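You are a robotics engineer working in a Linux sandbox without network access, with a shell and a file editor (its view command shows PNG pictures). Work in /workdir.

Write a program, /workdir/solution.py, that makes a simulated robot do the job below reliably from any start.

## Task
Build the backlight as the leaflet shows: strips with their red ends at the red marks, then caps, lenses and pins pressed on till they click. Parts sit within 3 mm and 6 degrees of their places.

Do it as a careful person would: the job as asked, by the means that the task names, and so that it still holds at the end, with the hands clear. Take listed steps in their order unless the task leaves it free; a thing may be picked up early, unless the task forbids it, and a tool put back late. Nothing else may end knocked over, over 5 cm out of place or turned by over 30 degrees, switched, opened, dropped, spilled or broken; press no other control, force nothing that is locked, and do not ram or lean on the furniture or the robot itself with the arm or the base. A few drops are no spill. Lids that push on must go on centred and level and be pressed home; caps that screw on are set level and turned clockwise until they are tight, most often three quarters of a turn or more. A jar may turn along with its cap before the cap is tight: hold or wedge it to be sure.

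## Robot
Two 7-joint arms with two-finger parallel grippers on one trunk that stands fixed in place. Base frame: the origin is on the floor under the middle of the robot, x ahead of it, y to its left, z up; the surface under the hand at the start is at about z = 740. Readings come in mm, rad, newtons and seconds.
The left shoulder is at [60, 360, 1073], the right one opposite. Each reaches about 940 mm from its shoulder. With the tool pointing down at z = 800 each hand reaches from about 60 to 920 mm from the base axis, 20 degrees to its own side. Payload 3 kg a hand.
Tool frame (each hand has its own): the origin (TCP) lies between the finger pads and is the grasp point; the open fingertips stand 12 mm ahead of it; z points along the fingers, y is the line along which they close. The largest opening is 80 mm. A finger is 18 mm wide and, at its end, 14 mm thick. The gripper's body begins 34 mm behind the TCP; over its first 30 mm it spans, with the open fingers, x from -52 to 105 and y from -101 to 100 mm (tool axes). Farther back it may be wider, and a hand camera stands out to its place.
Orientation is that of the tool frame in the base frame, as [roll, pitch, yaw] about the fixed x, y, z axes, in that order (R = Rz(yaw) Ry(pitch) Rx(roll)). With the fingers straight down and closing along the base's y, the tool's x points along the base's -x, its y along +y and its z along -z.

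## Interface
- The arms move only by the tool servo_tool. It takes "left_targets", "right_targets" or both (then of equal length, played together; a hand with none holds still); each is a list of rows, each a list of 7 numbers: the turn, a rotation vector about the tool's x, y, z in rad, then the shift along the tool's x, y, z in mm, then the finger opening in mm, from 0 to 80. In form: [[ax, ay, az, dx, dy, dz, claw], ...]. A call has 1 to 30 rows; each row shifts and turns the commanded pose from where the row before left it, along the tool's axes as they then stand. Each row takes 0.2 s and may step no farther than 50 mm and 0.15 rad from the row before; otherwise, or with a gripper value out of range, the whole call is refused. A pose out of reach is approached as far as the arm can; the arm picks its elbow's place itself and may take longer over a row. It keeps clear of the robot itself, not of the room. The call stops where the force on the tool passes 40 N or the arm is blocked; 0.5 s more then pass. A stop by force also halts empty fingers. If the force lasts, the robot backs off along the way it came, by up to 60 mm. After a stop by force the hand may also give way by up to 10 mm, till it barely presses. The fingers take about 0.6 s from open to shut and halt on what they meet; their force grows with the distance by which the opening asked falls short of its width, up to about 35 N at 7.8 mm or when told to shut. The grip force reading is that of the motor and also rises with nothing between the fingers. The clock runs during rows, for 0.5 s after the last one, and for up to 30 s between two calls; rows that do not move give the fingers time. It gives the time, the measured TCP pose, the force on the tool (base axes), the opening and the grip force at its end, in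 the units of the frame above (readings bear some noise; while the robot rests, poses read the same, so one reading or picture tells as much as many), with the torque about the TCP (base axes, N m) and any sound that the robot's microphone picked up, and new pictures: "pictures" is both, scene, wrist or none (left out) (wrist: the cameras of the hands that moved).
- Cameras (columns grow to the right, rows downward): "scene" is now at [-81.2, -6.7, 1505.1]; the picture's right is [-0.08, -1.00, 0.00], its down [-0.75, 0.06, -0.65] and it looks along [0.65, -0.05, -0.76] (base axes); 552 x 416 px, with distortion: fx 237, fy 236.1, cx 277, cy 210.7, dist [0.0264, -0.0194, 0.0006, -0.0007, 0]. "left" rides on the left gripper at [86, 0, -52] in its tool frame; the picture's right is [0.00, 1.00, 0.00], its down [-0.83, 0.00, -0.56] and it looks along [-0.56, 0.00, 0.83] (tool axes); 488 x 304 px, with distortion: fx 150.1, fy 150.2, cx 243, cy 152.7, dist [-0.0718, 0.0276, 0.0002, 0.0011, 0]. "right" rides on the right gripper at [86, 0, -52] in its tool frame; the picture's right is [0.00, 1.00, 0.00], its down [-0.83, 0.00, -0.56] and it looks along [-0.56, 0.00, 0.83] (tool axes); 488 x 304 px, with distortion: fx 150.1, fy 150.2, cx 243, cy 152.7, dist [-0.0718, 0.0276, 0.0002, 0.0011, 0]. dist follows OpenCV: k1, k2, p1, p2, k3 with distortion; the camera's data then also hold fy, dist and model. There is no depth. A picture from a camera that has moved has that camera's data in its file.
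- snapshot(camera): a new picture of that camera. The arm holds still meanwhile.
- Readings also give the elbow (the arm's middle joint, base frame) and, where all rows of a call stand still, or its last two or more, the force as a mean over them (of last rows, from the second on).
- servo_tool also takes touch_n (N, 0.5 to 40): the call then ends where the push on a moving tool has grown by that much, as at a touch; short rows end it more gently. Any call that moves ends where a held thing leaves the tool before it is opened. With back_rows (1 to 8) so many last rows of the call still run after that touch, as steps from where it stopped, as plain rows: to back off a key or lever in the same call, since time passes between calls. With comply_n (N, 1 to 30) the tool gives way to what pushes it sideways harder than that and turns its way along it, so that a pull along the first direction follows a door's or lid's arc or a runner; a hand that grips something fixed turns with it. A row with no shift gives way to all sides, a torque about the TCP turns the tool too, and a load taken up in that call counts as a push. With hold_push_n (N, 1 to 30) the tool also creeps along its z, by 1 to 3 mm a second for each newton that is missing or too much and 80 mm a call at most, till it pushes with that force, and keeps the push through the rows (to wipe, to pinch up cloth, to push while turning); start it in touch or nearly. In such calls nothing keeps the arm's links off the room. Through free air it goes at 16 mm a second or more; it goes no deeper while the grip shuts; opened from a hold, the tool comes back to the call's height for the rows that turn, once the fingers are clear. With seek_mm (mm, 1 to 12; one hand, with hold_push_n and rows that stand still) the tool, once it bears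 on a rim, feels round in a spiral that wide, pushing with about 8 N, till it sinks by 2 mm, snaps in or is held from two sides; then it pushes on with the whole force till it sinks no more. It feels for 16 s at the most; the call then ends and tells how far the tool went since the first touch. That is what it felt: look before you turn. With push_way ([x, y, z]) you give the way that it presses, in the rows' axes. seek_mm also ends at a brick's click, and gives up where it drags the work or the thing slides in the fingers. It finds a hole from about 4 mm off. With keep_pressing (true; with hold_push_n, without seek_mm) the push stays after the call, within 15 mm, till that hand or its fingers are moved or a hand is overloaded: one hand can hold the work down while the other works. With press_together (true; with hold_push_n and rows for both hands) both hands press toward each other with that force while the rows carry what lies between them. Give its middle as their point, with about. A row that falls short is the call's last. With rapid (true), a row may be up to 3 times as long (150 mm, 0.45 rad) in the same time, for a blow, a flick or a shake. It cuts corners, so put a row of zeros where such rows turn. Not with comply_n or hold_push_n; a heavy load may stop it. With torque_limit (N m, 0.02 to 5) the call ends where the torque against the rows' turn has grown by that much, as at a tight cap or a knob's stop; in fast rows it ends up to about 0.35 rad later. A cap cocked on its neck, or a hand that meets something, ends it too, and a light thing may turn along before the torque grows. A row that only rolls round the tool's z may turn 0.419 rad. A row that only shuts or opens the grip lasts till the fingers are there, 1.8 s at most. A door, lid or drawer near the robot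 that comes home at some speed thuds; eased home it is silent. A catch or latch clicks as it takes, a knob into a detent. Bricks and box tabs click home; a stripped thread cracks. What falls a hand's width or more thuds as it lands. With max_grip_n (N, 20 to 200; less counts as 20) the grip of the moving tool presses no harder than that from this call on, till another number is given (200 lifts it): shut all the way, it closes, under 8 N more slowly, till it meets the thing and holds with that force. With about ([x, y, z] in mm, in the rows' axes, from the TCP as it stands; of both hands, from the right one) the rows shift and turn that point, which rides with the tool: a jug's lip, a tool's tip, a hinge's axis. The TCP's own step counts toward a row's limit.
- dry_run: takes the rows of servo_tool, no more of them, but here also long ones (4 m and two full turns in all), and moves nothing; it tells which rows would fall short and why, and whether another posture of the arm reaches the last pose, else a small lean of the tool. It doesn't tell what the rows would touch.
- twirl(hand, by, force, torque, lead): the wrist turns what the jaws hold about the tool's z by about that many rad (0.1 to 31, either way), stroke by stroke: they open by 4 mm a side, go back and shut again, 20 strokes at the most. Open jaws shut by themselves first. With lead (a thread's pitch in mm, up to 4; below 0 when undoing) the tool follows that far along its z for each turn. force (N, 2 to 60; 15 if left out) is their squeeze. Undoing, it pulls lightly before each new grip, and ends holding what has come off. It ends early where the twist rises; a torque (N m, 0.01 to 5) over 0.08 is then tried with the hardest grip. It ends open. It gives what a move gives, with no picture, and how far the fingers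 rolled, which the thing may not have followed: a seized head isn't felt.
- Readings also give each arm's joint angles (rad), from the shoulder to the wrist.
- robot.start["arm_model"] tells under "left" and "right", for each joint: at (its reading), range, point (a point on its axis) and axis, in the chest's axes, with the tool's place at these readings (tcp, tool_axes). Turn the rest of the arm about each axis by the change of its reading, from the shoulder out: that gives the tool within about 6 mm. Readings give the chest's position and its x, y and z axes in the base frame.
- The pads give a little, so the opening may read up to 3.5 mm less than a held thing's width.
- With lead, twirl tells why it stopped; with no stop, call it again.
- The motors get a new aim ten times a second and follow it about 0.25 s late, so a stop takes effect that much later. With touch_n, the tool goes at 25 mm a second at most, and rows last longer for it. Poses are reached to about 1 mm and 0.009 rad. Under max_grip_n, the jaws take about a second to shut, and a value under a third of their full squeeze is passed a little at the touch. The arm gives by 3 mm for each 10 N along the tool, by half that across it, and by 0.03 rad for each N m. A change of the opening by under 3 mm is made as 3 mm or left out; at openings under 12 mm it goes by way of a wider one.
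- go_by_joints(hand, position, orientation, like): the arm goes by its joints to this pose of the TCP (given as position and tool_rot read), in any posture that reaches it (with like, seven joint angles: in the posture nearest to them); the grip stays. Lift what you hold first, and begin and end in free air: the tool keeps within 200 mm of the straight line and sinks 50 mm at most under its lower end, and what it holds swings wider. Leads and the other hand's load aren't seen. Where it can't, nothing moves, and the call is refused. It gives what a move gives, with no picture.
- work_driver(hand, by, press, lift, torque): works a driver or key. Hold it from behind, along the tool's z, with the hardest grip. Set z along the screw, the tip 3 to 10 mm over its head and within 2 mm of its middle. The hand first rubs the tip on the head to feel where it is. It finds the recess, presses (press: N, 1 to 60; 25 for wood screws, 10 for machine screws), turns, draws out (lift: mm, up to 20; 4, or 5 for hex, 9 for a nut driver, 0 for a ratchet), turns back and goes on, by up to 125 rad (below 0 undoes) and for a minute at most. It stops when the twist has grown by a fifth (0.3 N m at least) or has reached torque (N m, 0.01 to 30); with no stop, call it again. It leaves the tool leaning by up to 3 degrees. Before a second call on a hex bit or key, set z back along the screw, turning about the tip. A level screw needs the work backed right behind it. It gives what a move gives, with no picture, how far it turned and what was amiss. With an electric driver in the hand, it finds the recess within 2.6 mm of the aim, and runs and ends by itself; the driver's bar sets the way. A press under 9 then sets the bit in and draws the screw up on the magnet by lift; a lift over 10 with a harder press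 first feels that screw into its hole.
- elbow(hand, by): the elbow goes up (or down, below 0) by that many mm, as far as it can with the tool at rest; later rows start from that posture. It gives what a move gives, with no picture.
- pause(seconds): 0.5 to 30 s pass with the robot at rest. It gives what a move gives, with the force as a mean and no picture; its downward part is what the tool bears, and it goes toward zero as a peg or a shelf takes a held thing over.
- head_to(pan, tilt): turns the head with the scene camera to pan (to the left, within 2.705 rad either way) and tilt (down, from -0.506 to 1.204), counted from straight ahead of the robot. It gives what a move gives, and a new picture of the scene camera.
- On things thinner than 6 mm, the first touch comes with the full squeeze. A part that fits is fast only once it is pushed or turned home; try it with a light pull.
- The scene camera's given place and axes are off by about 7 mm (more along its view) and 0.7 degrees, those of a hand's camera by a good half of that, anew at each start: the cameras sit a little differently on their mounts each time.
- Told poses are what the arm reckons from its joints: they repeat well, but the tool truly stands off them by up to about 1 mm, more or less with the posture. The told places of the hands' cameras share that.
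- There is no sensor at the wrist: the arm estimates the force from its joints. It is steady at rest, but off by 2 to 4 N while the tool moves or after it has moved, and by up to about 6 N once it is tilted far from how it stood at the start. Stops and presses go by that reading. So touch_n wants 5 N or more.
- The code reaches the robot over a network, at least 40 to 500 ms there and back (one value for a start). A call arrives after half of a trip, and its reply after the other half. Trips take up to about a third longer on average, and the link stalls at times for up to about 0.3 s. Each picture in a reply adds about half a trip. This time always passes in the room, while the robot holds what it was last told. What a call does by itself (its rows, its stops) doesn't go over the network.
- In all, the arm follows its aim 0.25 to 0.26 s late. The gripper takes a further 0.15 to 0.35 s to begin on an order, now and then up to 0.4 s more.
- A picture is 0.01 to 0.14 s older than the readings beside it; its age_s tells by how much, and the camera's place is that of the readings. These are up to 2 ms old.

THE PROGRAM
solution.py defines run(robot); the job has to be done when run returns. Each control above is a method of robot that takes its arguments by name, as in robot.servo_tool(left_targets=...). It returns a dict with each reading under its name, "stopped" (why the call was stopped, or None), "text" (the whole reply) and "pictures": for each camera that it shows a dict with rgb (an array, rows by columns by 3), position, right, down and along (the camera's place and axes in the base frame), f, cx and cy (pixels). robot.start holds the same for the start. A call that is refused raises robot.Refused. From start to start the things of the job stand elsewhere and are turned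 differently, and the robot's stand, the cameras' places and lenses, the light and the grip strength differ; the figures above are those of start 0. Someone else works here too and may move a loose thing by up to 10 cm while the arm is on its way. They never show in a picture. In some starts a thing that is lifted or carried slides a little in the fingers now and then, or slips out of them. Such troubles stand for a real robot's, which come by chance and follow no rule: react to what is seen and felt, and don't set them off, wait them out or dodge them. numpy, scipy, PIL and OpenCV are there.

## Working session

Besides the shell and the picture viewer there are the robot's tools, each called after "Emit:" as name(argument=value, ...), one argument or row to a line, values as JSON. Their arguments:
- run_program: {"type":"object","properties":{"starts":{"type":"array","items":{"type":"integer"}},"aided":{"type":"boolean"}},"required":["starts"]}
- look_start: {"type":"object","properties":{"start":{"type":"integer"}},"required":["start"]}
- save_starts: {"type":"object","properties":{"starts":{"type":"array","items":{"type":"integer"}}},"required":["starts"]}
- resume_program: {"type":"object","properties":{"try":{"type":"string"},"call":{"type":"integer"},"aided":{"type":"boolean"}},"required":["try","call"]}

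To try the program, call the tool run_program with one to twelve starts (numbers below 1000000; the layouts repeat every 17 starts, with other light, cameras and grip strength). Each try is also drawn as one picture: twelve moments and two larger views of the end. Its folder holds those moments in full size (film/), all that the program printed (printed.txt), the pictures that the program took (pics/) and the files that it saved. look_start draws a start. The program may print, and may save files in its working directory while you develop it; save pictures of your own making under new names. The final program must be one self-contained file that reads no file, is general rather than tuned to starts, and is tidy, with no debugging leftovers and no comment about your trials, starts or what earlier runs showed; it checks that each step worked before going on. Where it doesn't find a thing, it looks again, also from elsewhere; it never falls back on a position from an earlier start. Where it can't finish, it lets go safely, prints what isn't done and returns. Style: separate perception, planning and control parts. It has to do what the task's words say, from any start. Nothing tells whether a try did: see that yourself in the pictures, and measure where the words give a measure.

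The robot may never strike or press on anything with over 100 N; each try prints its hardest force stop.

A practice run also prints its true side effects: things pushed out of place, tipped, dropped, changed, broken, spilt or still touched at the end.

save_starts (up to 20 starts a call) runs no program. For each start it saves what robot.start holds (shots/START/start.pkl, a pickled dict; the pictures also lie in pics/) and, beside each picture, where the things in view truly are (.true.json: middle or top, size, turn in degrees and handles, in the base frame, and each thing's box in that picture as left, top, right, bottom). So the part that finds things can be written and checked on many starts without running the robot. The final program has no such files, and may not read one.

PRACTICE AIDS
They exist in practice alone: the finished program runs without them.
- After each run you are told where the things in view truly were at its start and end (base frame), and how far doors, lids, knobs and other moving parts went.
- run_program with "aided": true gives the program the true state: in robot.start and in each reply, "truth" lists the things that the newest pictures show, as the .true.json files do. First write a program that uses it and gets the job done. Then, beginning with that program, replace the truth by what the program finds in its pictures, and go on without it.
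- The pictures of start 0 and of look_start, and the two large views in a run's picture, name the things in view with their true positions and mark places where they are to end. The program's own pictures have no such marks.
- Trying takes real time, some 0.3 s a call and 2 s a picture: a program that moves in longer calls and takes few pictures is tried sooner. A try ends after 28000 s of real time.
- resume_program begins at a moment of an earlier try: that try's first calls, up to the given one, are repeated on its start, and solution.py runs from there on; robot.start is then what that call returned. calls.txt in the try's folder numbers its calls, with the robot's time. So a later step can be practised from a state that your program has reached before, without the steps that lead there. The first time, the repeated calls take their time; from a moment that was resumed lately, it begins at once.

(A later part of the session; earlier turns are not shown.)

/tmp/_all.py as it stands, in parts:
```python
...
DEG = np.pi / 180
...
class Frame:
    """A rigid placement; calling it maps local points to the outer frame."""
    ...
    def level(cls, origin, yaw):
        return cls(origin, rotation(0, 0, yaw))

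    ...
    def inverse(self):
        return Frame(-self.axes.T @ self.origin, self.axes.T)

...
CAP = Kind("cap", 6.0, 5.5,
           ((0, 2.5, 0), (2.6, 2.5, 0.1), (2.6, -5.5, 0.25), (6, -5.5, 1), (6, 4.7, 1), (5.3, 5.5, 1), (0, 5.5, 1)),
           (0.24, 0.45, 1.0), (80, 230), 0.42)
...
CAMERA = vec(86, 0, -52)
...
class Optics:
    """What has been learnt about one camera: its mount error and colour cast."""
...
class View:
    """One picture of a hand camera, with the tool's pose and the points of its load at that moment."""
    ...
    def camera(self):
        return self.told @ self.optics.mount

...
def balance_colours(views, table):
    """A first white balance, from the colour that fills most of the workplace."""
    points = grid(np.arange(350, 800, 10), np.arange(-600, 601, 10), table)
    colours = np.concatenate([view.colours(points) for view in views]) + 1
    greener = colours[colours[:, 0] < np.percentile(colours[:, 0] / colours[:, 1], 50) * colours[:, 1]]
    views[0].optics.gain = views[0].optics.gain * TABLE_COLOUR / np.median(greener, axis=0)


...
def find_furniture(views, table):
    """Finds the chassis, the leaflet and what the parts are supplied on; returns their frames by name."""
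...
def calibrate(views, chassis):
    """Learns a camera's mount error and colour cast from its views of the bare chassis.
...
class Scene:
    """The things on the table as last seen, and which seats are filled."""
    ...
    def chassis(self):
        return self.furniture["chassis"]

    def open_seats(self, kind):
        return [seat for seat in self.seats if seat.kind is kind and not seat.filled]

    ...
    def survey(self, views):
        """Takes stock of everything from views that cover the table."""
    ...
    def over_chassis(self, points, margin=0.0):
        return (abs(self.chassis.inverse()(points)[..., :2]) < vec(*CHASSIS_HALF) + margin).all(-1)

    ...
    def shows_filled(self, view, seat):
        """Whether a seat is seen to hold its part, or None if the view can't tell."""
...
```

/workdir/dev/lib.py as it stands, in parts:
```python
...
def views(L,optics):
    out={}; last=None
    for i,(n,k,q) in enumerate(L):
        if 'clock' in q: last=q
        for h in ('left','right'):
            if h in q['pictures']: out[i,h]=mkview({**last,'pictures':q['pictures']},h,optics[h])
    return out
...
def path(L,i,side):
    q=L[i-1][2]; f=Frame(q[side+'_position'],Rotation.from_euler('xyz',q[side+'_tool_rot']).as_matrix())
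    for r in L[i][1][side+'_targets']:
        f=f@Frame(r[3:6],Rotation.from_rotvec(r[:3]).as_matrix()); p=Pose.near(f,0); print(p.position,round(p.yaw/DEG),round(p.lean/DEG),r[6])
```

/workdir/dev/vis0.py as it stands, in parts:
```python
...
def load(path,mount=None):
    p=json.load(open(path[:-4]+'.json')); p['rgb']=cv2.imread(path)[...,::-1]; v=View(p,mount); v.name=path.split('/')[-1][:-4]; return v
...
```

View /workdir/v/a.png

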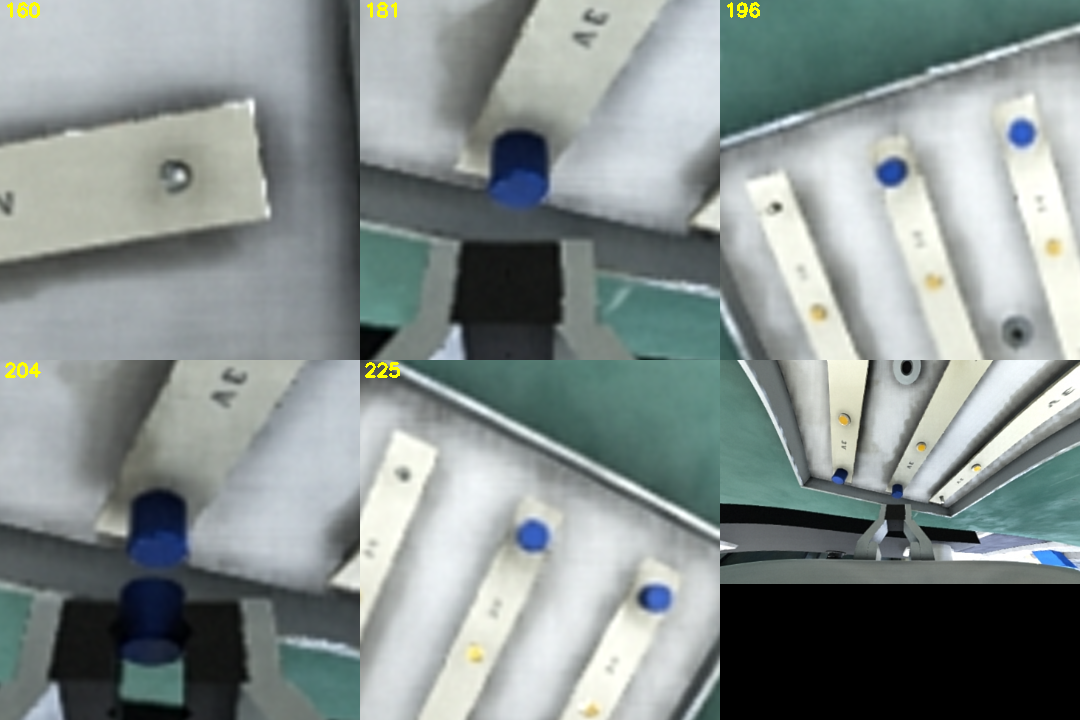

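```bash
cd /workdir && sed -n '/# Caps, lenses and pins/,$p' src/c3_planner.py
```

```text
    # Caps, lenses and pins

    def part_transfer(self, part):
        """The best way to bring a part to a seat, or else one step nearer to that, or None.

        What lies in the chassis is hard to make out, so it is not seated straight away.
        """
        doubtful = part.upright and self.scene.over_chassis(part.centre)
        cost, transfer = (np.inf, None) if doubtful else self._transfer(part, True)
        if cost > self.DETOUR_COST:
            detour_cost, detour = self._transfer(part, False)
            if detour:
                detour_cost += self.place(detour.side, part, detour.hold, detour.put_lean)[0]
            if detour_cost + self.DETOUR_COST < cost:
                return detour
        return transfer

    def _handlings(self, part, advance):
        """The cost, yaw, pick lean and put lean of each way of handling a part.

        To advance is to seat an upright part, to stand up a lying one and to
        lay down an inverted one; else the part is only moved to a better place.
        """
        level = part.upright or part.inverted
        if part.upright or not advance:
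            for yaw, lean in itertools.product(self.YAWS, self.MILD_LEANS + (() if advance else self.STEEP_LEANS)):
                skew = 0.0 if level else 3 * abs(np.sin(2 * yaw)) + 2 * abs(np.sin(yaw))
                yield abs(lean) / 8 + skew, yaw + part.yaw * (not level), lean * DEG, lean * DEG
            return
        turns = (itertools.product(self.YAWS, (np.pi / 2, -np.pi / 2)) if level
                 else [(part.yaw, part.tilt), (part.yaw + np.pi, -part.tilt)])
        low, high = self.LEAN_RANGE
        for (yaw, turn), lean in itertools.product(turns, np.linspace(low, high, 18)):
            put_lean = np.clip(lean + turn, low, self.LEAN_OVER_HOLDER if part.kind is PIN else high)
            short = abs(lean + turn - put_lean) / DEG
            if short < (6 if part.kind is PIN else 11):
                yield short / 4 + abs(lean + put_lean) / (30 * DEG), yaw, lean, put_lean

    @staticmethod
    def _grips(part, yaw, lean, put_lean, seating):
        """The cost of some points of the tool at which a part's centre may be held, each with the width gripped."""
        turn = Frame(axes=Pose(np.zeros(3), yaw, lean).frame.axes.T @ part.frame.axes)
        hoops = turn(part.kind.hoops)
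        put = Part.at(part.kind, Pose(np.zeros(3), 0, put_lean).frame @ turn)
        grips = []
        for x in (0, -1.5, 1.5, -3, 3, -5, 5, -7, 7):
            points = hoops[abs(hoops[:, 0] + x) < FINGER_HALF_WIDTH + 1]
            low, high = points[:, 1].min(), points[:, 1].max()
            contacts = [points[abs(points[:, 1] - extreme) < 0.13] for extreme in (low, high)]
            column = []
            for z in np.arange(6, 15, 0.5):
                grip = vec(x, -(low + high) / 2, z)
                bite = min(pad_margin(grip + contact).max() for contact in contacts)
                room = part.clearance + tip_height(grip, lean)
                drop = max(0.0, 0.5 - put.clearance - tip_height(grip, put_lean))
                if bite > 1.8 and room > (1.3 if seating else 0.45) and drop < 5:
                    cost = (0.6 * max(0, 5 + 1.5 * seating - bite) + max(0, 3.5 - bite) + 0.03 * x * x
                            + 0.1 * abs(room - 3) + 0.6 * max(0, 1.5 - room) + 0.4 * drop + max(0, drop - 3.8))
                    column.append((cost, grip, round(high - low)))
            grips += [min(column, key=lambda entry: entry[0]), column[-1]] if column else []
        return grips

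    def _transfer(self, part, advance):
        seating = advance and part.upright
        level = part.upright or part.inverted
        grips = functools.lru_cache(None)(lambda *angles: self._grips(part, *angles, seating))
        seat_cost = functools.lru_cache(None)(lambda side, lean, *grip: self.seat(side, part.kind, vec(*grip), lean)[0])
        candidates = []
        for side, (cost, yaw, lean, put_lean) in itertools.product(self.arms, self._handlings(part, advance)):
            rough = self._pose(side, vec(0, 0, 10), part.centre, yaw, lean)
            if np.isfinite(self.arms[side].reach.strain(rough, 1)):
                if advance and part.kind is PIN and not seating:
                    cost += self._hole_cost(side, put_lean)
                candidates += [(cost + grip_cost + gap_cost + self._turn_cost(side, rough.yaw),
                                (side, yaw, lean, put_lean, grip, width, width + 2 * gap))
                               for grip_cost, grip, width in grips(0.0 if level else yaw, lean, put_lean)
                               for gap_cost, gap in ((0, 6), (1, 4), (3, 2.5))]

        def further_cost(choice):
            side, yaw, lean, put_lean, grip, width, opening = choice
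            effort = self._effort(side, self._pose(side, grip, part.centre, yaw, lean), opening, width)
            return effort + seat_cost(side, put_lean, *grip) if seating and np.isfinite(effort) else effort

        cost, choice = cheapest(candidates, further_cost)
        if choice is None:
            return cost, None
        side, yaw, lean, put_lean, grip, width, opening = choice
        pick = self._pose(side, grip, part.centre, yaw, lean)
        return cost, Transfer(side, pick, pick.frame.inverse() @ part.frame, width, opening, put_lean, seating)

    def _shifts(self, part, tried):
        """The cost of each free way to draw a part to a roomy place within easy reach, other than those tried."""
        floor, hoops = part.centre[2] - part.clearance, part.frame(part.kind.hoops)
        grip, yaws = (FINGER_TIP + 1 - part.clearance) * UP, self.scene.chassis.yaw + self.YAWS
        openings = [round(np.ptp(hoops @ heading(yaw + np.pi / 2))) + 14 for yaw in yaws[:12]]
        for direction, length in itertools.product(yaws, (10, 18, 28, 40, 60)):
            path = part.centre + np.arange(4, length + 1, 2)[:, None] * heading(direction)
            if self.relief.under(path, round(part.kind.radius - 2)).max() < floor + 2.5:
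                room = min(crowding(self.relief, Pose.placing(grip, path[-1], yaw), opening)
                           for yaw, opening in zip(yaws, openings))
                distance = min(apart(path[-1], arm.reach.shoulder) for arm in self.arms.values())
                yield (min(room + length / 15, 12 - length / 15) + max(0, distance - self.EASY_REACH) / 5
                       + 4 * sum(apart(path[-1], point) < 8 for point in tried), path[-1] - part.centre)

    def _touches(self, part):
        """The cost of each way to set a fingertip on top of a part, with the side, the opening and the pose."""
        top = part.centre + part.clearance * UP
        fingers = [(abs(y) / 6, 0, y) for y in (0, -9, 9, -14, 14)] + [
            (3, 80, sign * (80 + FINGER_THICKNESS) / 2) for sign in (-1, 1)]
        spots = [(abs(ahead) / 6, 0, ahead) for ahead in (0, -5, 5, -9, 9)] + [
            (abs(lean) / 8 + 8 * share, lean, -np.sign(lean) * share * part.kind.radius)
            for lean in (-20, 20, -30, 30, *self.STEEP_LEANS) for share in (0, 0.5)]
        for side, yaw, (finger_cost, opening, y), (spot_cost, lean, ahead) in itertools.product(
                self.arms, self.scene.chassis.yaw + self.YAWS, fingers, spots):
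            edge = vec(np.sign(lean) * (FINGER_HALF_WIDTH - 1), y, FINGER_TIP)
            pose = self._pose(side, edge, top + ahead * heading(yaw), yaw, lean * DEG)
            effort = self._effort(side, pose, opening)
            if np.isfinite(effort):
                yield finger_cost + spot_cost + effort, side, opening, pose

    def drag(self, part, tried):
        """The best way to draw a part to where the fingers can get round it, or None."""
        pairs = itertools.product(self._touches(part), self._shifts(part, tried))
        candidates = [(cost + shift_cost, Drag(*touch, shift)) for (cost, *touch), (shift_cost, shift) in pairs]
        return cheapest(candidates, self._drag_effort)[1]

    def _effort_over(self, side, place, yaw, lean):
        """A rough measure for handling a part at a place."""
        return self._effort(side, self._pose(side, FINGER_TIP * UP, place + 8 * UP, yaw, lean), 30)

    def _hole_cost(self, side, lean):
        if (side, lean) not in self._hole_costs:
            efforts = [self._effort_over(side, hole, yaw, lean)
                       for hole in self.scene.free_holes() for yaw in self.YAWS]
            self._hole_costs[side, lean] = min(efforts, default=np.inf)
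        return self._hole_costs[side, lean]

    def seat(self, side, kind, grip, lean, seats=None):
        """The cost of the best open seat for a part held like that, and that seat with the tool's pose."""
        chassis = self.scene.chassis
        seats = seats or [seat for seat in self.scene.open_seats(kind)
                          if self.scene.is_free(chassis(seat.point), kind, self.without)]
        candidates = []
        for seat, yaw in itertools.product(seats, self.YAWS):
            pose = self._pose(side, grip, chassis(seat.point), yaw, lean)
            poor_view = (abs(chassis.inverse()(pose.frame(CAMERA))[:2]) - (90, 50)).clip(0).sum() / 60
            candidates.append((poor_view + self._turn_cost(side, pose.yaw), (seat, pose)))
        return cheapest(candidates, lambda pair: 1.5 * self._effort(side, pair[1], round(2 * kind.radius + 8)))

    def over_seat(self, side, seat):
        """A pose with the fingertips on top of a seat's part, or None."""
        choices = [self.seat(side, seat.kind, (FINGER_TIP + seat.kind.half_height) * UP, lean * DEG, [seat])[1]
                   for lean in (0, 15, -15)]
        return next((choice[1] for choice in choices if choice), None)

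    def pressing(self, side, top):
        """A pose, turned like the arm's and as upright as may be, with the fingertips' lowest edge on a point."""
        def leaning(lean):
            edge = vec(np.clip(lean / (5 * DEG), -1, 1) * (FINGER_HALF_WIDTH - 1), 0, FINGER_TIP)
            return Pose.placing(edge, top, arm.pose.yaw, lean)

        arm = self.arms[side]
        return min((leaning(share * arm.pose.lean) for share in (1, 0.5, 0)),
                   key=lambda pose: arm.reach.strain(pose.raised(15)) + abs(pose.lean) / (5 * DEG))

    def place(self, side, part, hold, lean):
        """The cost of the place from which a part is best taken on, and that place with the tool's pose.

        An upright pin goes into a hole of the holder, all else onto the table.
        """
        put = Part.at(part.kind, Pose(np.zeros(3), 0, lean).frame @ hold)
        height = max(put.clearance, 0.5 - tip_height(hold.origin, lean))
        places = ([(0.0, hole) for hole in self.scene.free_holes()] if part.kind is PIN and put.upright
                  else self.bench(part.centre))
        low, high = self.LEAN_RANGE

        @functools.lru_cache(None)
        def onward_cost(taker, next_lean):
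            if put.upright:
                cramped = 15 + apart(self.arms[taker].reach.shoulder, self.scene.chassis.origin) / 100
                return min(cramped, *(self.seat(taker, part.kind, z * UP, next_lean)[0] + z - 10 for z in (10, 12)))
            return self._hole_cost(taker, self.LEAN_OVER_HOLDER if next_lean < 0 else low) if part.kind is PIN else 0.0

        @functools.lru_cache(None)
        def next_cost(index, top_toward):
            if put.upright:
                ways = itertools.product(self.YAWS[::3], vec(0, -10, 20, -20) * DEG)
            elif put.inverted:
                ways = itertools.product(self.YAWS[::3], (low, high))
            else:
                ways = [(top_toward, low), (top_toward + np.pi, high)]
            return min(onward_cost(taker, way[1]) + self._effort_over(taker, places[index][1], *way)
                       + 2 * (taker != side) for way in ways for taker in self.arms)

        def pose_at(index, yaw):
            pose = self._pose(side, hold.origin, places[index][1] + height * UP, yaw, lean)
            if part.kind is PIN and put.upright:
                return pose.moved((places[index][1] - (pose.frame @ hold)(PEG_TIP)) * (1, 1, 0))
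            return pose

        def further_cost(choice):
            index, yaw = choice
            effort = self._effort(side, pose_at(index, yaw), 32)
            top_toward = 0.0 if put.upright or put.inverted else yaw + put.yaw
            return effort + next_cost(index, top_toward) if np.isfinite(effort) else effort

        candidates = [(cost + 0.5 * self._turn_cost(side, self.arms[side].reach.wound(place, yaw)), (index, yaw))
                      for index, (cost, place) in enumerate(places) for yaw in self.YAWS]
        cost, choice = cheapest(candidates, further_cost)
        return cost, choice and (places[choice[0]][1], pose_at(*choice))
```

```bash
cd /workdir && python3 dev/endview.py 042 178:622,17,9 179:615,-76,3 180:656,38,-27 181:635,-149,173 182:586,-2,-18 183:619,-12,-92 184:699,-4,-169 185:613,4,-91 186:714,-2,-94 187:560,-33,18 188:501,-51,13 && cp v/a.png v/end042.png
```

```text
(no output)
```

View /workdir/v/end042.png

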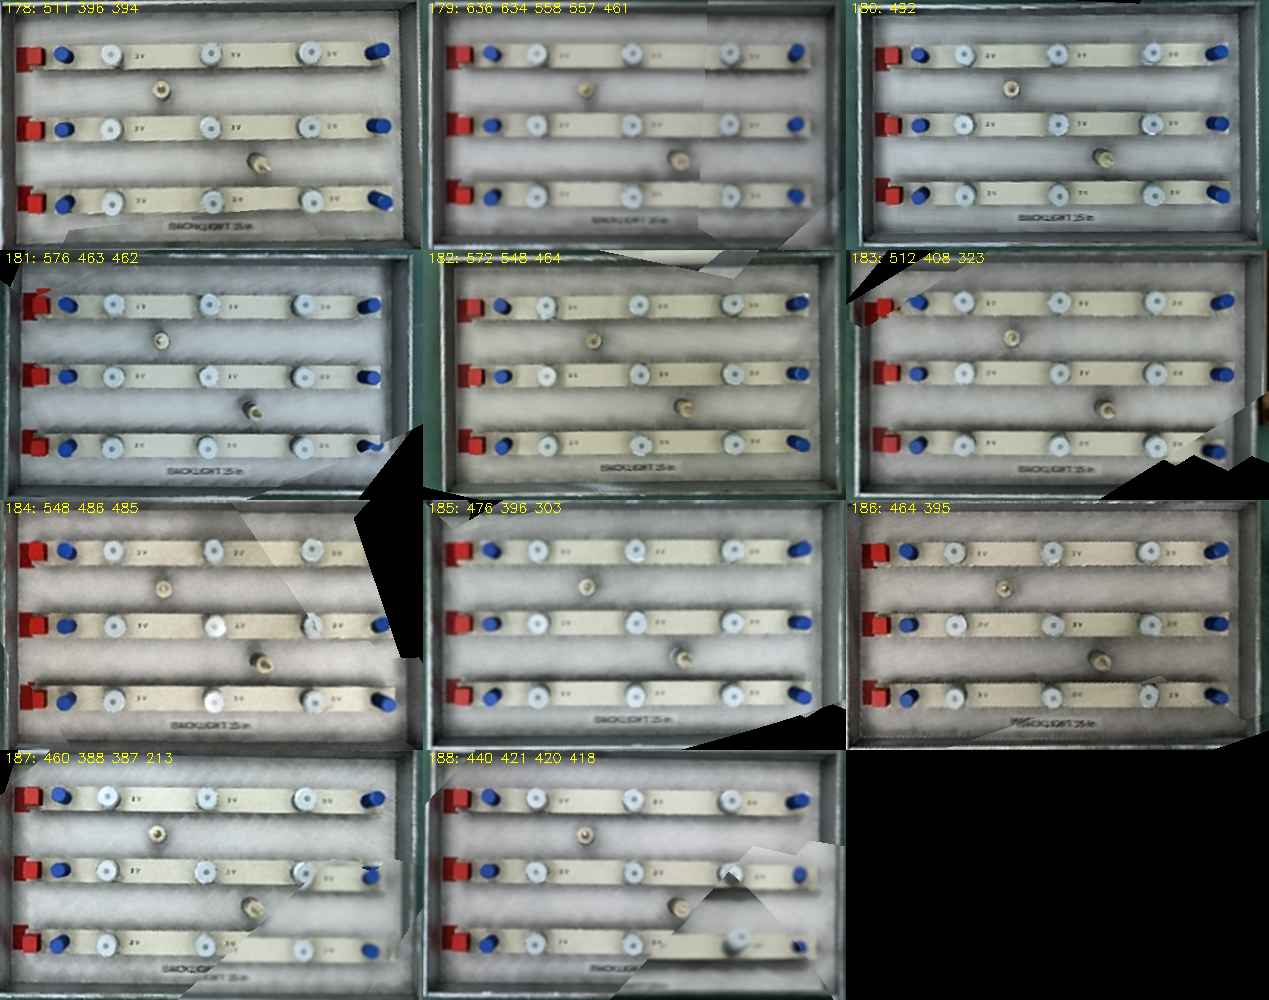

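```bash
cd /workdir/dev && ls ../runs/042_start177/pics | grep png | head -28 | tr '\n' ' ' && cat > r177.py <<'EOF'
from lib import *
import os
CAM=Frame(CAMERA,np.array([[0,1,0],[-.829,0,-.559],[-.559,0,.829]]).T)
O={h:Optics() for h in ('left','right')}
def view(n,opening=30):
    png=glob.glob(f'/workdir/runs/042_start177/pics/{n:03d}_[lr]*.png')[0]; h=png.split('_')[-1][:-4]
    p=json.load(open(png[:-3]+'json')); p['rgb']=cv2.imread(png)[...,::-1]
    v=View(p,O[h],Frame(),opening); v.tool=v.told@CAM.inverse(); v.side=h; return v
N=sorted({int(os.path.basename(f)[:3]) for f in glob.glob('/workdir/runs/042_start177/pics/*.png')}-{0})
if __name__=='__main__':
    for n in N[:26]: v=view(n); print(n,v.side,v.camera.origin.round(),end=' | ')
EOF
python3 r177.py; grep -n "def calibration_looks" -A16 ../src/c3_planner.py; sed -n 43,180p ../src/b3_parts.py
```

```text
000_left.png 000_right.png 000_scene.png 002_left.png 004_left.png 005_left.png 007_left.png 009_right.png 011_right.png 012_right.png 014_right.png 020_right.png 021_right.png 022_right.png 024_right.png 025_right.png 028_left.png 031_left.png 032_left.png 033_left.png 035_left.png 036_left.png 042_right.png 043_right.png 045_right.png 047_right.png 051_right.png 053_right.png 2 left [ 690.  420. 1020.] | 4 left [ 660.  120. 1021.] | 5 left [ 420.  120. 1020.] | 7 left [ 431.  420. 1020.] | 9 right [ 689. -419. 1020.] | 11 right [ 659. -119. 1020.] | 12 right [ 419. -119. 1019.] | 14 right [ 429. -420. 1020.] | 20 right [ 518. -175. 1013.] | 21 right [ 602. -170.  913.] | 22 right [ 554. -208.  881.] | 24 right [ 493. -158.  914.] | 25 right [ 592. -170.  914.] | 28 left [ 467. -122. 1000.] | 31 left [ 470. -122. 1003.] | 32 left [ 566. -178.  910.] | 33 left [ 550. -136.  881.] | 35 left [ 493. -157.  914.]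 | 36 left [ 593. -168.  914.] | 42 right [ 688. -410.  903.] | 43 right [ 721. -326.  929.] | 45 right [ 692. -240.  904.] | 47 right [ 635. -323.  848.] | 51 right [ 625. -107.  861.] | 53 right [ 626. -106.  832.] | 58 right [538. -98. 923.] | 126:    def calibration_looks(self, side):
127-        """Views of the chassis from several sides and distances."""
128-        chassis, reach = self.scene.chassis, self.arms[side].reach
129-        looks = [self.look(side, chassis((x, 0, FLOOR_HEIGHT)), distance, slant * DEG,
130-                           reach.outward(chassis.origin) + (reach.mirror * turn + vec(0, -15, 15)) * DEG)
131-                 for x, distance, slant, turn in ((0, 270, 4, 0), (-70, 170, 0, 45), (-70, 150, 24, 0),
132-                                                  (40, 170, 0, -30), (-60, 170, 0, -90))]
133-        return [pose for _, pose in looks if pose]
134-
135-    def bench(self, near, room=45):
136-        """Free places on the table, each with a cost for its distance and for being close to the edge."""
137-        places = self.scene.bare_table * (1, 1, 0) + self.scene.table * UP
138-        places = places[self.relief.under(places, room) < self.scene.table + 1]
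139-        return [(apart(place, near) / 120 + max(0, 120 - self.scene.inland(place)) / 40, place) for place in places]
140-
141-    def probe(self, side):
142-        """A pose in which the shut fingertips would just touch a free place on the table, or None."""
class Backdrop:
    """How the chassis and its surroundings would look in a view with nothing small in them.

    The view is drawn as a plan.  All that is large runs along the chassis, or
    across it at the ends, so a running median that way leaves only that.
    """

    HALF = (200, 132)

    def __init__(self, view, chassis, details):
        self.eye, self.chassis = chassis.inverse()(view.camera.origin), chassis
        plan = grid(*(np.arange(-half, half + 1) for half in self.HALF), SOCKET_HEIGHT)
        self.points = chassis(plan)
        self.plain = np.ones(plan.shape[:2], np.float32)
        for piece in details:
            cv2.fillConvexPoly(self.plain, cv2.convexHull(self.cells(chassis(piece)).round().astype(np.int32)), 0)
        self.plain = cv2.erode(self.plain, cv2.getStructuringElement(cv2.MORPH_ELLIPSE, (5, 5)))
        known = view.sees(self.points) & (self.plain > 0)
        colours = view.colours_at(view.project(self.points))
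        ends = self.at_the_ends(plan)
        across = running_median(colours.swapaxes(0, 1), (known & ends).T).swapaxes(0, 1)
        self.colours = np.where(ends[..., None], across, running_median(colours, known & ~ends))
        self.difference = (colours - self.colours) * known[..., None]

    def at_the_ends(self, plan):
        """Which lines of sight pass the strips and meet the chassis, or the table, nearer to an end than to a side."""
        ends, met = np.zeros((2, *plan.shape[:2]), bool)
        for height in np.linspace(WALL_HEIGHT, 0, 15):
            points = self.eye + (plan - self.eye) * (height - self.eye[2]) / (SOCKET_HEIGHT - self.eye[2])
            x, y = (abs(points[..., k]) - CHASSIS_HALF[k] for k in (0, 1))
            ends = np.where(met, ends, x > y)
            met |= (np.maximum(x, y) < 0) & ((np.maximum(x, y) > -WALL_THICKNESS) | (height < FLOOR_HEIGHT))
        return ends & (abs(plan[..., 0]) > STRIP_HALF[0])

    def cells(self, points):
        """Where the lines of sight to some points cross the plan."""
        rays = self.chassis.inverse()(points) - self.eye
        crossings = self.eye + rays * (SOCKET_HEIGHT - self.eye[2]) / np.minimum(rays[..., 2:], -1)
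        return (crossings[..., :2] + self.HALF).astype(np.float32)

    def holds(self, point):
        return bool((abs(self.chassis.inverse()(point)[:2]) < CHASSIS_HALF).all())

    def behind(self, points, elsewhere):
        """The backdrop's colours behind some points, or else those given, and whether it is plain there."""
        cells = self.cells(points)
        colours = cv2.remap(self.colours, cells, None, cv2.INTER_LINEAR, np.float32(elsewhere), cv2.BORDER_TRANSPARENT)
        return colours, cv2.remap(self.plain, cells, None, cv2.INTER_NEAREST, borderValue=1)

    def spots(self):
        """The points at which something of a part's size differs most from the backdrop."""
        smooth = cv2.GaussianBlur(self.difference, (0, 0), 1.2)
        oddness = np.hypot(smooth @ BRIGHT, 3 * (smooth @ BLUE)) / (self.colours @ BRIGHT + 40)
        oddness = cv2.GaussianBlur(oddness.clip(0, 0.3), (0, 0), 5)
        return self.points[(oddness == cv2.dilate(oddness, np.ones((13, 13)))) & (oddness > 0.075)]


class Patch:
    """A small square of a view, redrawn as if the camera faced it, in which parts are matched."""

    GRAIN = 0.5
    STAMP = 42
    SHADOW_WIDTH, SHADOW_DEPTH = 3.2, 0.8
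    FAINTEST = 38000

    def __init__(self, view, part, scope, backdrop=None):
        centre, self.eye = part.centre, view.camera.origin
        ahead = unit(centre - self.eye)
        right = unit(np.cross(view.camera.axes[:, 1], ahead))
        self.frame = Frame(centre, np.stack([right, np.cross(ahead, right), ahead], -1))
        self.distance = np.linalg.norm(centre - self.eye)
        self.blur = 0.8 * self.distance / view.focal[0] / self.GRAIN
        self.scope = round(scope / self.GRAIN)
        steps = np.arange(-self.scope - 2 * self.STAMP, self.scope + 2 * self.STAMP + 1) * self.GRAIN
        points = self.frame(grid(steps, steps))
        rgb = view.colours_at(view.project(points))
        inner = np.s_[self.STAMP:-self.STAMP, self.STAMP:-self.STAMP]
        background = cv2.medianBlur(rgb.clip(0, 255).astype(np.uint8), 2 * self.STAMP + 1)[inner]
        background, plain = backdrop.behind(points[inner], background) if backdrop else (background, 1)
        on_white = bool(backdrop) and backdrop.holds(centre)
        self.bounced_light = 0.15 * on_white
        # A cap, and all that lies on white, is told by its hue, so what a shadow could do counts for less.
        shadow = unit(np.median(background, axis=(0, 1)))
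        discount = 0.8 if on_white else 0.7 if part.kind is CAP else 0.0
        self.metric = np.float32(np.eye(3) - discount * np.outer(shadow, shadow))
        self.background = background @ self.metric
        self.difference = rgb[inner] @ self.metric - self.background
        self.seen = np.float32(view.sees(points[inner]) * plain)

    def paint(self, offsets, shades, blur):
        """Draws points, given from the middle of the patch, the later over the earlier."""
        local = offsets @ self.frame.axes
        cells = np.round(local[:, :2] / (1 + local[:, 2:] / self.distance) / self.GRAIN).astype(int) + self.STAMP
        layer = np.zeros((2 * self.STAMP + 1,) * 2, np.float32)
        layer[tuple(cells.clip(0, 2 * self.STAMP).T[::-1])] = shades
        return cv2.GaussianBlur(layer, (0, 0), blur)

    def draw(self, part):
        """How a part in the middle of the patch, with its shadow, would cover it, and how light it would be."""
        points, normals, albedos = surface(part.kind)
        turn = part.frame.axes
        facing = np.flatnonzero(normals @ (turn.T @ self.frame.axis) < 0.2)
        facing = facing[np.argsort(-points[facing] @ (turn.T @ self.frame.axis))]
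        lights = vec(0.1, part.kind.side_light, 1) + self.bounced_light * vec(1, 1, 0)
        # The wall of a hollow is shaded even where it faces up.
        hollow = (normals * points)[facing, :2].sum(1) < 0
        skyward = np.minimum(normals[facing] @ turn[2], ~hollow)
        shades = albedos[facing] * np.interp(skyward, (-1, 0, 1), lights)
        cover, light = (self.paint(points[facing] @ turn.T, layer, self.blur) for layer in (1, shades))
        footprint = points[normals @ turn[2] > 0.3] @ turn.T * (1, 1, 0) - part.clearance * UP
        shadow = self.paint(footprint, self.SHADOW_DEPTH, self.SHADOW_WIDTH / self.GRAIN)
        return cover + shadow * (1 - cover), light

    def match(self, part):
        """Slides a part's picture over the patch to where it explains most of what differs from the background."""
        def slide(image, stamp):
            return cv2.matchTemplate(image * self.seen, stamp, cv2.TM_CCORR)

        cover, light = self.draw(part)
        colour = np.float32(part.kind.colour) @ self.metric
        agreement = slide(self.difference @ colour, light) + slide(self.background @ colour, light * cover)
        energy = slide(np.float32(colour @ colour), light ** 2) + 1e-3
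        hiding = (2 * slide((self.difference * self.background).sum(-1), cover)
                  + slide((self.background ** 2).sum(-1), cover ** 2))
        brightness = (agreement / energy).clip(*part.kind.brightness)
        gains = 2 * brightness * agreement - brightness ** 2 * energy - hiding
        row, column = (index + 1 for index in np.unravel_index(gains[1:-1, 1:-1].argmax(), gains[1:-1, 1:-1].shape))
        shift = [index - self.scope + np.clip((a - c) / min(2 * (a - 2 * b + c), -1e-6), -1, 1)
                 for index, (a, b, c) in ((column, gains[row, column - 1:column + 2]),
                                          (row, gains[row - 1:row + 2, column]))]
        around = cv2.dilate((light > 0.1).astype(np.float32), np.ones((7, 7), np.uint8))
        window = np.s_[row:row + len(cover), column:column + len(cover)]
        total = ((self.difference[window] ** 2).sum(-1) * self.seen[window] * around).sum()
        shown = (self.seen[window] * light).sum() / light.sum()
        gain = gains[row, column] * self.GRAIN ** 2
        quality = gains[row, column] / (total + 1) if shown > 0.6 and gain > self.FAINTEST else 0.0
        return Sighting(replace(part, centre=self.frame(vec(*shift, 0) * self.GRAIN), quality=quality), self.eye, gain)
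```

```bash
cd /workdir/dev && cat > r177b.py <<'EOF'
from r177 import *
by={h:[view(n) for n in N if n<=36 and view(n).side==h] for h in O}
for h in O: balance_colours(by[h][:4],740)
sc=Scene(); sc.table=740; sc.furniture=find_furniture(by['left'][:4]+by['right'][:4],740)
for h in O: print(h,calibrate(by[h],Frame.level((*sc.chassis.origin[:2],740),sc.chassis.yaw)).origin)
for s in sc.seats:
    if s.kind is None or s.kind is CAP and (s.point[0]<0 or s.point[1]==-60): s.filled=True
print([str(s) for s in sc.open_seats(CAP)])
V=[view(n) for n in (187,188,189,190,193,195,196,197)]
idf=Scene.identify
def idf2(s,views,guess,scope):
    r=idf(s,views,guess,scope)
    if s.over_chassis(guess.centre): print('  guess',guess.kind.name,guess.centre,views[0].camera.origin.round(),'->',r[0].part.centre,'tilt',round(r[0].part.tilt/DEG),'q',round(r[0].part.quality,2),'gain',round(r[0].gain))
    return r
Scene.identify=idf2
sc.survey(V); print(sc.chassis.origin,sc.chassis.yaw/DEG)
for p in sc.parts:
    if p.kind is CAP or sc.over_chassis(p.centre): print(p.kind.name,p.centre,p.tilt/DEG,p.quality)
pickle.dump((O,sc),open('/tmp/r177.pkl','wb'))
for n in (160,181,196,204):
    v=view(n,12); print(n,[(str(s),sc.shows_filled(v,s)) for s in sc.open_seats(CAP)])
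EOF
python3 r177b.py
```

```text
left [ 532.51 -157.47  739.99]
right [ 532.01 -157.26  739.97]
['cap at (135, 0)', 'cap at (135, 60)']
  guess cap [ 397.36 -144.02  766.  ] [ 381.  -80. 1026.] -> [ 397.67 -143.72  765.94] tilt 180 q 0.0 gain 155191
  guess cap [ 398.35 -146.95  763.  ] [ 391. -380. 1025.] -> [ 398.68 -146.95  763.01] tilt 90 q 0.0 gain 333111
  guess cap [ 398.71 -141.61  764.  ] [ 383.  161. 1016.] -> [ 398.89 -141.67  764.09] tilt 90 q 0.0 gain 357827
[ 532.88 -158.49  740.  ] 174.1390054516598
cap [ 649.65 -583.    745.5 ] 0.0 0.9366068
160 [('cap at (135, 0)', np.False_), ('cap at (135, 60)', None)]
181 [('cap at (135, 0)', np.True_), ('cap at (135, 60)', np.False_)]
196 [('cap at (135, 0)', np.True_), ('cap at (135, 60)', np.False_)]
204 [('cap at (135, 0)', np.True_), ('cap at (135, 60)', np.False_)]
```

```bash
cd /workdir && sed -n 156,300p src/a_geometry.py && grep -n "CHASSIS_DETAILS\|DIODE_PIECE" src/*.py && cat dev/xdrop.py && grep -l "PRESSED HOME" runs/0[23]*/detail.txt | while read f; do echo $f $(grep -B8 "PRESSED HOME" $f | grep INSPECT | cut -c1-110); done
```

```text
# Drawings of the things
# =============================================================================

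NOMINAL_TABLE = 740.0

# The chassis: origin under its middle, x away from the red marks.
CHASSIS_HALF = (171.8, 103.7)
WALL_HEIGHT = 19.3
WALL_THICKNESS = 3.0
FLOOR_HEIGHT = 3.5
RIB_ROWS = (-60.0, 0.0, 60.0)
RIB_HALF_WIDTH = 6.5
RIB_HEIGHT = 10.3
STUD_HEIGHT = 21.0
MARK_SPAN = (-165.2, -152.0)
MARK_HALF_WIDTH = 10.75
MARK_HEIGHT = 5.5
SOCKETS = ((-40.0, 30.0), (40.0, -30.0))
SOCKET_RADIUS = 7.75
SOCKET_BORE = 2.7
SOCKET_HEIGHT = 11.0
LAID_STRIP_HEIGHT = 13.0

# A strip: origin in the middle of its upper face, x away from the red end.
STRIP_HALF = (150.0, 10.0)
STRIP_THICKNESS = 2.0
STRIP_HOLES = (-118.0, 135.0)
HOLE_RADIUS = 2.3
DIODES = (-80.0, 0.0, 80.0)
DIODE_RADIUS = 2.5
DIODE_HEIGHT = 3.0
PLUG_SPAN = (-148.0, -136.0)
PLUG_HALF_WIDTH = 7.0
PLUG_HEIGHT = 6.7
PLUG = vec(sum(PLUG_SPAN) / 2, 0, PLUG_HEIGHT)

# What the parts are supplied on: origin under the middle, x along the longer side.
TRAY_HEIGHT = 12.0
HOLDER_HALF = (90.0, 62.5)
HOLDER_HOLES = ((-69.0, -25.0, TRAY_HEIGHT), (-69.0, 25.0, TRAY_HEIGHT))
HOLDER_BORE = 3.0
BOARD_HALF = (65.0, 35.0)
RACK_HALF = (100.0, 67.5)
RACK_PLATE = 5.0
RACK_HEIGHT = 18.0
RACK_BAR = (84.0, 96.0)

# The leaflet: origin in the middle of its lower edge, x toward its back.
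LEAFLET_HALF_WIDTH = 210.0
LEAFLET_HEIGHT = 265.0
LEAFLET_RAKE = 110.0
LEAFLET_DEPTH = 195.0

# Each thing as convex pieces.
CHASSIS_DETAILS = (
    [post(HOLE_RADIUS, STUD_HEIGHT, RIB_HEIGHT, x, y) for x in STRIP_HOLES for y in RIB_ROWS]
    + [post(SOCKET_RADIUS, SOCKET_HEIGHT, FLOOR_HEIGHT, x, y) for x, y in SOCKETS]
    + [block(MARK_SPAN, (y - MARK_HALF_WIDTH, y + MARK_HALF_WIDTH), MARK_HEIGHT, FLOOR_HEIGHT) for y in RIB_ROWS])
CHASSIS_PIECES = (
    [slab(CHASSIS_HALF, FLOOR_HEIGHT)]
    + [block((x * CHASSIS_HALF[0], x * (CHASSIS_HALF[0] - WALL_THICKNESS)), (-CHASSIS_HALF[1], CHASSIS_HALF[1]),
             WALL_HEIGHT + 1) for x in (-1, 1)]
    + [block((-CHASSIS_HALF[0], CHASSIS_HALF[0]), (y * CHASSIS_HALF[1], y * (CHASSIS_HALF[1] - WALL_THICKNESS)),
             WALL_HEIGHT + 1) for y in (-1, 1)]
    + [slab((STRIP_HALF[0], RIB_HALF_WIDTH), LAID_STRIP_HEIGHT - STRIP_THICKNESS) + (0, y, 0) for y in RIB_ROWS]
    + CHASSIS_DETAILS)
PLUG_PIECE = block(PLUG_SPAN, (-PLUG_HALF_WIDTH, PLUG_HALF_WIDTH), PLUG_HEIGHT)
DIODE_PIECE = post(DIODE_RADIUS + 1, DIODE_HEIGHT, 0, 0, 0)
STRIP_PIECES = ([PLUG_PIECE] + [DIODE_PIECE + (x, 0, 0) for x in DIODES]
                + [block((x, x + 30), (-STRIP_HALF[1], STRIP_HALF[1]), 0, -STRIP_THICKNESS)
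                   for x in np.arange(-STRIP_HALF[0], STRIP_HALF[0], 30)])
PIECES = {
    "chassis": CHASSIS_PIECES,
    "holder": [slab(HOLDER_HALF, TRAY_HEIGHT)],
    "board": [slab(BOARD_HALF, TRAY_HEIGHT)],
    "rack": [slab(RACK_HALF, RACK_PLATE)] + [block(x * vec(*RACK_BAR), (-RACK_HALF[1], RACK_HALF[1]), RACK_HEIGHT)
                                             for x in (-1, 1)],
    "leaflet": [block((share * LEAFLET_RAKE - 4, LEAFLET_DEPTH), (-LEAFLET_HALF_WIDTH - 4, LEAFLET_HALF_WIDTH + 4),
                      (share + 0.05) * LEAFLET_HEIGHT) for share in np.arange(0, 1, 0.05)],
}


@dataclass(frozen=True)
class Kind:
    """A small part, round about its z, with the origin in the middle of its drum.

    profile runs from the middle of the underside round to the middle of the
    top; each corner has its radius, its height and how light the face before it is.
    """
    name: str
    radius: float
    half_height: float
    profile: tuple
    colour: tuple
    brightness: tuple
    side_light: float

    @property
    def pieces(self):
        corners = [ring(radius, height, 12) for radius, height, _ in self.profile]
        return [np.vstack(pair) for pair in zip(corners, corners[1:])]

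    @property
    def drum(self):
        """The part's widest stretch, short of its rounded edges."""
        return np.vstack([ring(self.radius, side * (self.half_height - 1)) for side in (-1, 1)])

    def hoops(self):
        """Points round the part at each corner of its profile and at short steps in between."""
        corners = np.array(self.profile)[:, :2]
        return np.vstack([ring(*step, 72) for a, b in zip(corners, corners[1:])
                          for step in np.linspace(a, b, 2 + int(abs(b - a)[1] / 3))])


CAP = Kind("cap", 6.0, 5.5,
           ((0, 2.5, 0), (2.6, 2.5, 0.1), (2.6, -5.5, 0.25), (6, -5.5, 1), (6, 4.7, 1), (5.3, 5.5, 1), (0, 5.5, 1)),
           (0.24, 0.45, 1.0), (80, 230), 0.42)
LENS = Kind("lens", 9.0, 4.1,
            ((0, -1, 0), (4.3, -1, 0.62), (4.3, -4.1, 0.9), (8.9, -4.1, 1), (8.9, 2.5, 1), (7.7, 4.1, 1),
             (2.3, 4.1, 1), (0, 4.1, 0.64)),
            (0.92, 0.975, 1.0), (130, 270), 0.34)
PIN = Kind("pin", 6.5, 4.0,
           ((0, -10.5, 0), (1.5, -10.5, 1), (2.5, -9.3, 1), (2.5, -4, 0.85), (6.5, -4, 1), (6.5, 4, 1), (3.5, 4, 1),
            (1, 16.7, 1), (0, 16.7, 1)),
           (1.0, 0.99, 0.88), (130, 270), 0.5)
DIODE_IN_LENS = vec(0, 0, DIODE_HEIGHT - LENS.half_height)
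PEG_TIP = vec(0, 0, -10.5)
SPIKE_TIP = vec(0, 0, 16.7)


@dataclass(eq=False)
class Part:
    """A part whose axis has fallen from upright by tilt, toward yaw; quality is how well its picture was explained."""
    kind: Kind
    centre: np.ndarray
    yaw: float = 0.0
    tilt: float = 0.0
    quality: float = 1.0

    @classmethod
    def at(cls, kind, frame):
        return cls(kind, frame.origin, bearing(frame.axis), float(np.arccos(np.clip(frame.axis[2], -1, 1))))

    @property
src/a_geometry.py:210:CHASSIS_DETAILS = (
src/a_geometry.py:221:    + CHASSIS_DETAILS)
src/a_geometry.py:223:DIODE_PIECE = post(DIODE_RADIUS + 1, DIODE_HEIGHT, 0, 0, 0)
src/a_geometry.py:224:STRIP_PIECES = ([PLUG_PIECE] + [DIODE_PIECE + (x, 0, 0) for x in DIODES]
src/b4_scene.py:201:            details = CHASSIS_DETAILS + [piece + seat.point for seat in self.seats if seat.filled
src/b4_scene.py:203:            details += [DIODE_PIECE + seat.point - LENS.half_height * UP

CAP_CLOCK=1900
def _strips(rec):
    return [t for t in rec.truth or [] if 'strip' in t['name']]
def _tell(rec,job,t):
    c=job.scene.chassis; p=c.inverse()(t['centre'])
    return f"({p[0]:.0f},{p[1]:.0f}) yaw {wrap(t['yaw']*DEG-c.yaw)/DEG:.0f} tilt {t['tilt']} z {t['foot_top_z'][0]-740:.0f}..{t['foot_top_z'][1]-740:.0f}"
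def scenario(rec,job):
    rng=np.random.default_rng(int(abs(rec.start['left_position'][0]*10+rec.start['right_position'][1]*70))+SEED)
    lay=Job.lay_strip; count=[0]
    def dropping(s,arm):
        laid=3-len(s.scene.open_seats(None))
        if count[0]>=DROPS*(laid+1): return lay(s,arm)
        count[0]=max(count[0],DROPS*laid)+1
        hold=arm.load.hold; plan=s.plan()
        for _ in range(40):
            if rng.random()<.6: place=Frame.level((rng.uniform(-10,10),rng.uniform(-88,88),0),rng.uniform(-2,2)*DEG)
            else: place=Frame.level((rng.uniform(-50,50),rng.uniform(-110,110),0),rng.uniform(-25,25)*DEG)
            place=s.scene.chassis@place@Frame((0,0,33)); goal=plan.laying(arm.side,hold,place)
            if plan._effort(arm.side,goal,50)<3: break
        else: return lay(s,arm)
        arm.travel(s.way(arm,goal))
        arm.release(50); arm.rise(20)
        arm.look(s.way(arm,s.plan().look(arm.side,s.scene.chassis.origin,260)[1]))
        def laid_one(t): return t['tilt']<1 and any(apart(t['centre'],s.scene.chassis(x.point))<6 for x in s.scene.seats[:3] if x.filled)
        t=min([t for t in _strips(rec) if not laid_one(t)],key=lambda t:apart(t['centre'],place.origin))
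        print('DROP',count[0],_tell(rec,s,t))
        if t['tilt']>150: raise _Stop()
        s.take_stock()
        rec.say('FOUND',*[f"{(s.scene.chassis.inverse()@x).origin.round(1)} {Rotation.from_matrix((s.scene.chassis.inverse()@x).axes).as_euler('xyz',degrees=True).round(1)}" for x in s.scene.strips])
        s.advance(None)
    Job.lay_strip=dropping
    _wrap(Job,'rest_strip',lambda s,r,arm: print('rested',[t['tilt'] for t in _strips(rec)]))
    _wrap(Job,'inspect_strip',lambda s,r,st: rec.say('INSPECTED',(s.scene.chassis.inverse()@r).origin.round(1),Rotation.from_matrix((s.scene.chassis.inverse()@r).axes).as_euler('xyz',degrees=True).round(1),'T',_tell(rec,s,min(_strips(rec),key=lambda t:apart(t['centre'],r.origin))) if _strips(rec) else ''))
    Job.STAGES=(None,)
    Job.persevere.__defaults__=(6,)
    Job.wind_up=lambda s: print('END laid',3-len(s.scene.open_seats(None)))
    job.build()
    for a in job.arms.values(): a.load or job.park(a)
SEED=0; DROPS=2
runs/022_start77/detail.txt [366|759.6] INSPECT right lens[607.3 -80.7 759.7] t0 y0 q0.88 T lens d[ 0.7 -0.3 -1.7] t0 y-108.0
runs/022_start86/detail.txt [443|981.8] INSPECT right lens[ 520.4 -111.8 760.4] t0 y0 q0.81 T lens d[-1.4 0.8 -2.4] t0 y157.0
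runs/026_start131/detail.txt [387|869.2] INSPECT right lens[488.4 -37.2 757.3] t0 y0 q0.89 T lens d[0.6 0.2 0.7] t0 y124.0
runs/026_start77/detail.txt [344|731.3] INSPECT left lens[606.4 -14.9 756.8] t0 y0 q0.82 T lens d[-0.4 -1.1 1.2] t0 y-134.0
runs/038_start321/detail.txt [413|838.6] INSPECT left lens[616.2 6.9 759.6] t0 y0 q0.85 T lens d[59.8 -0.9 -2.6] t0 y-90.0
```

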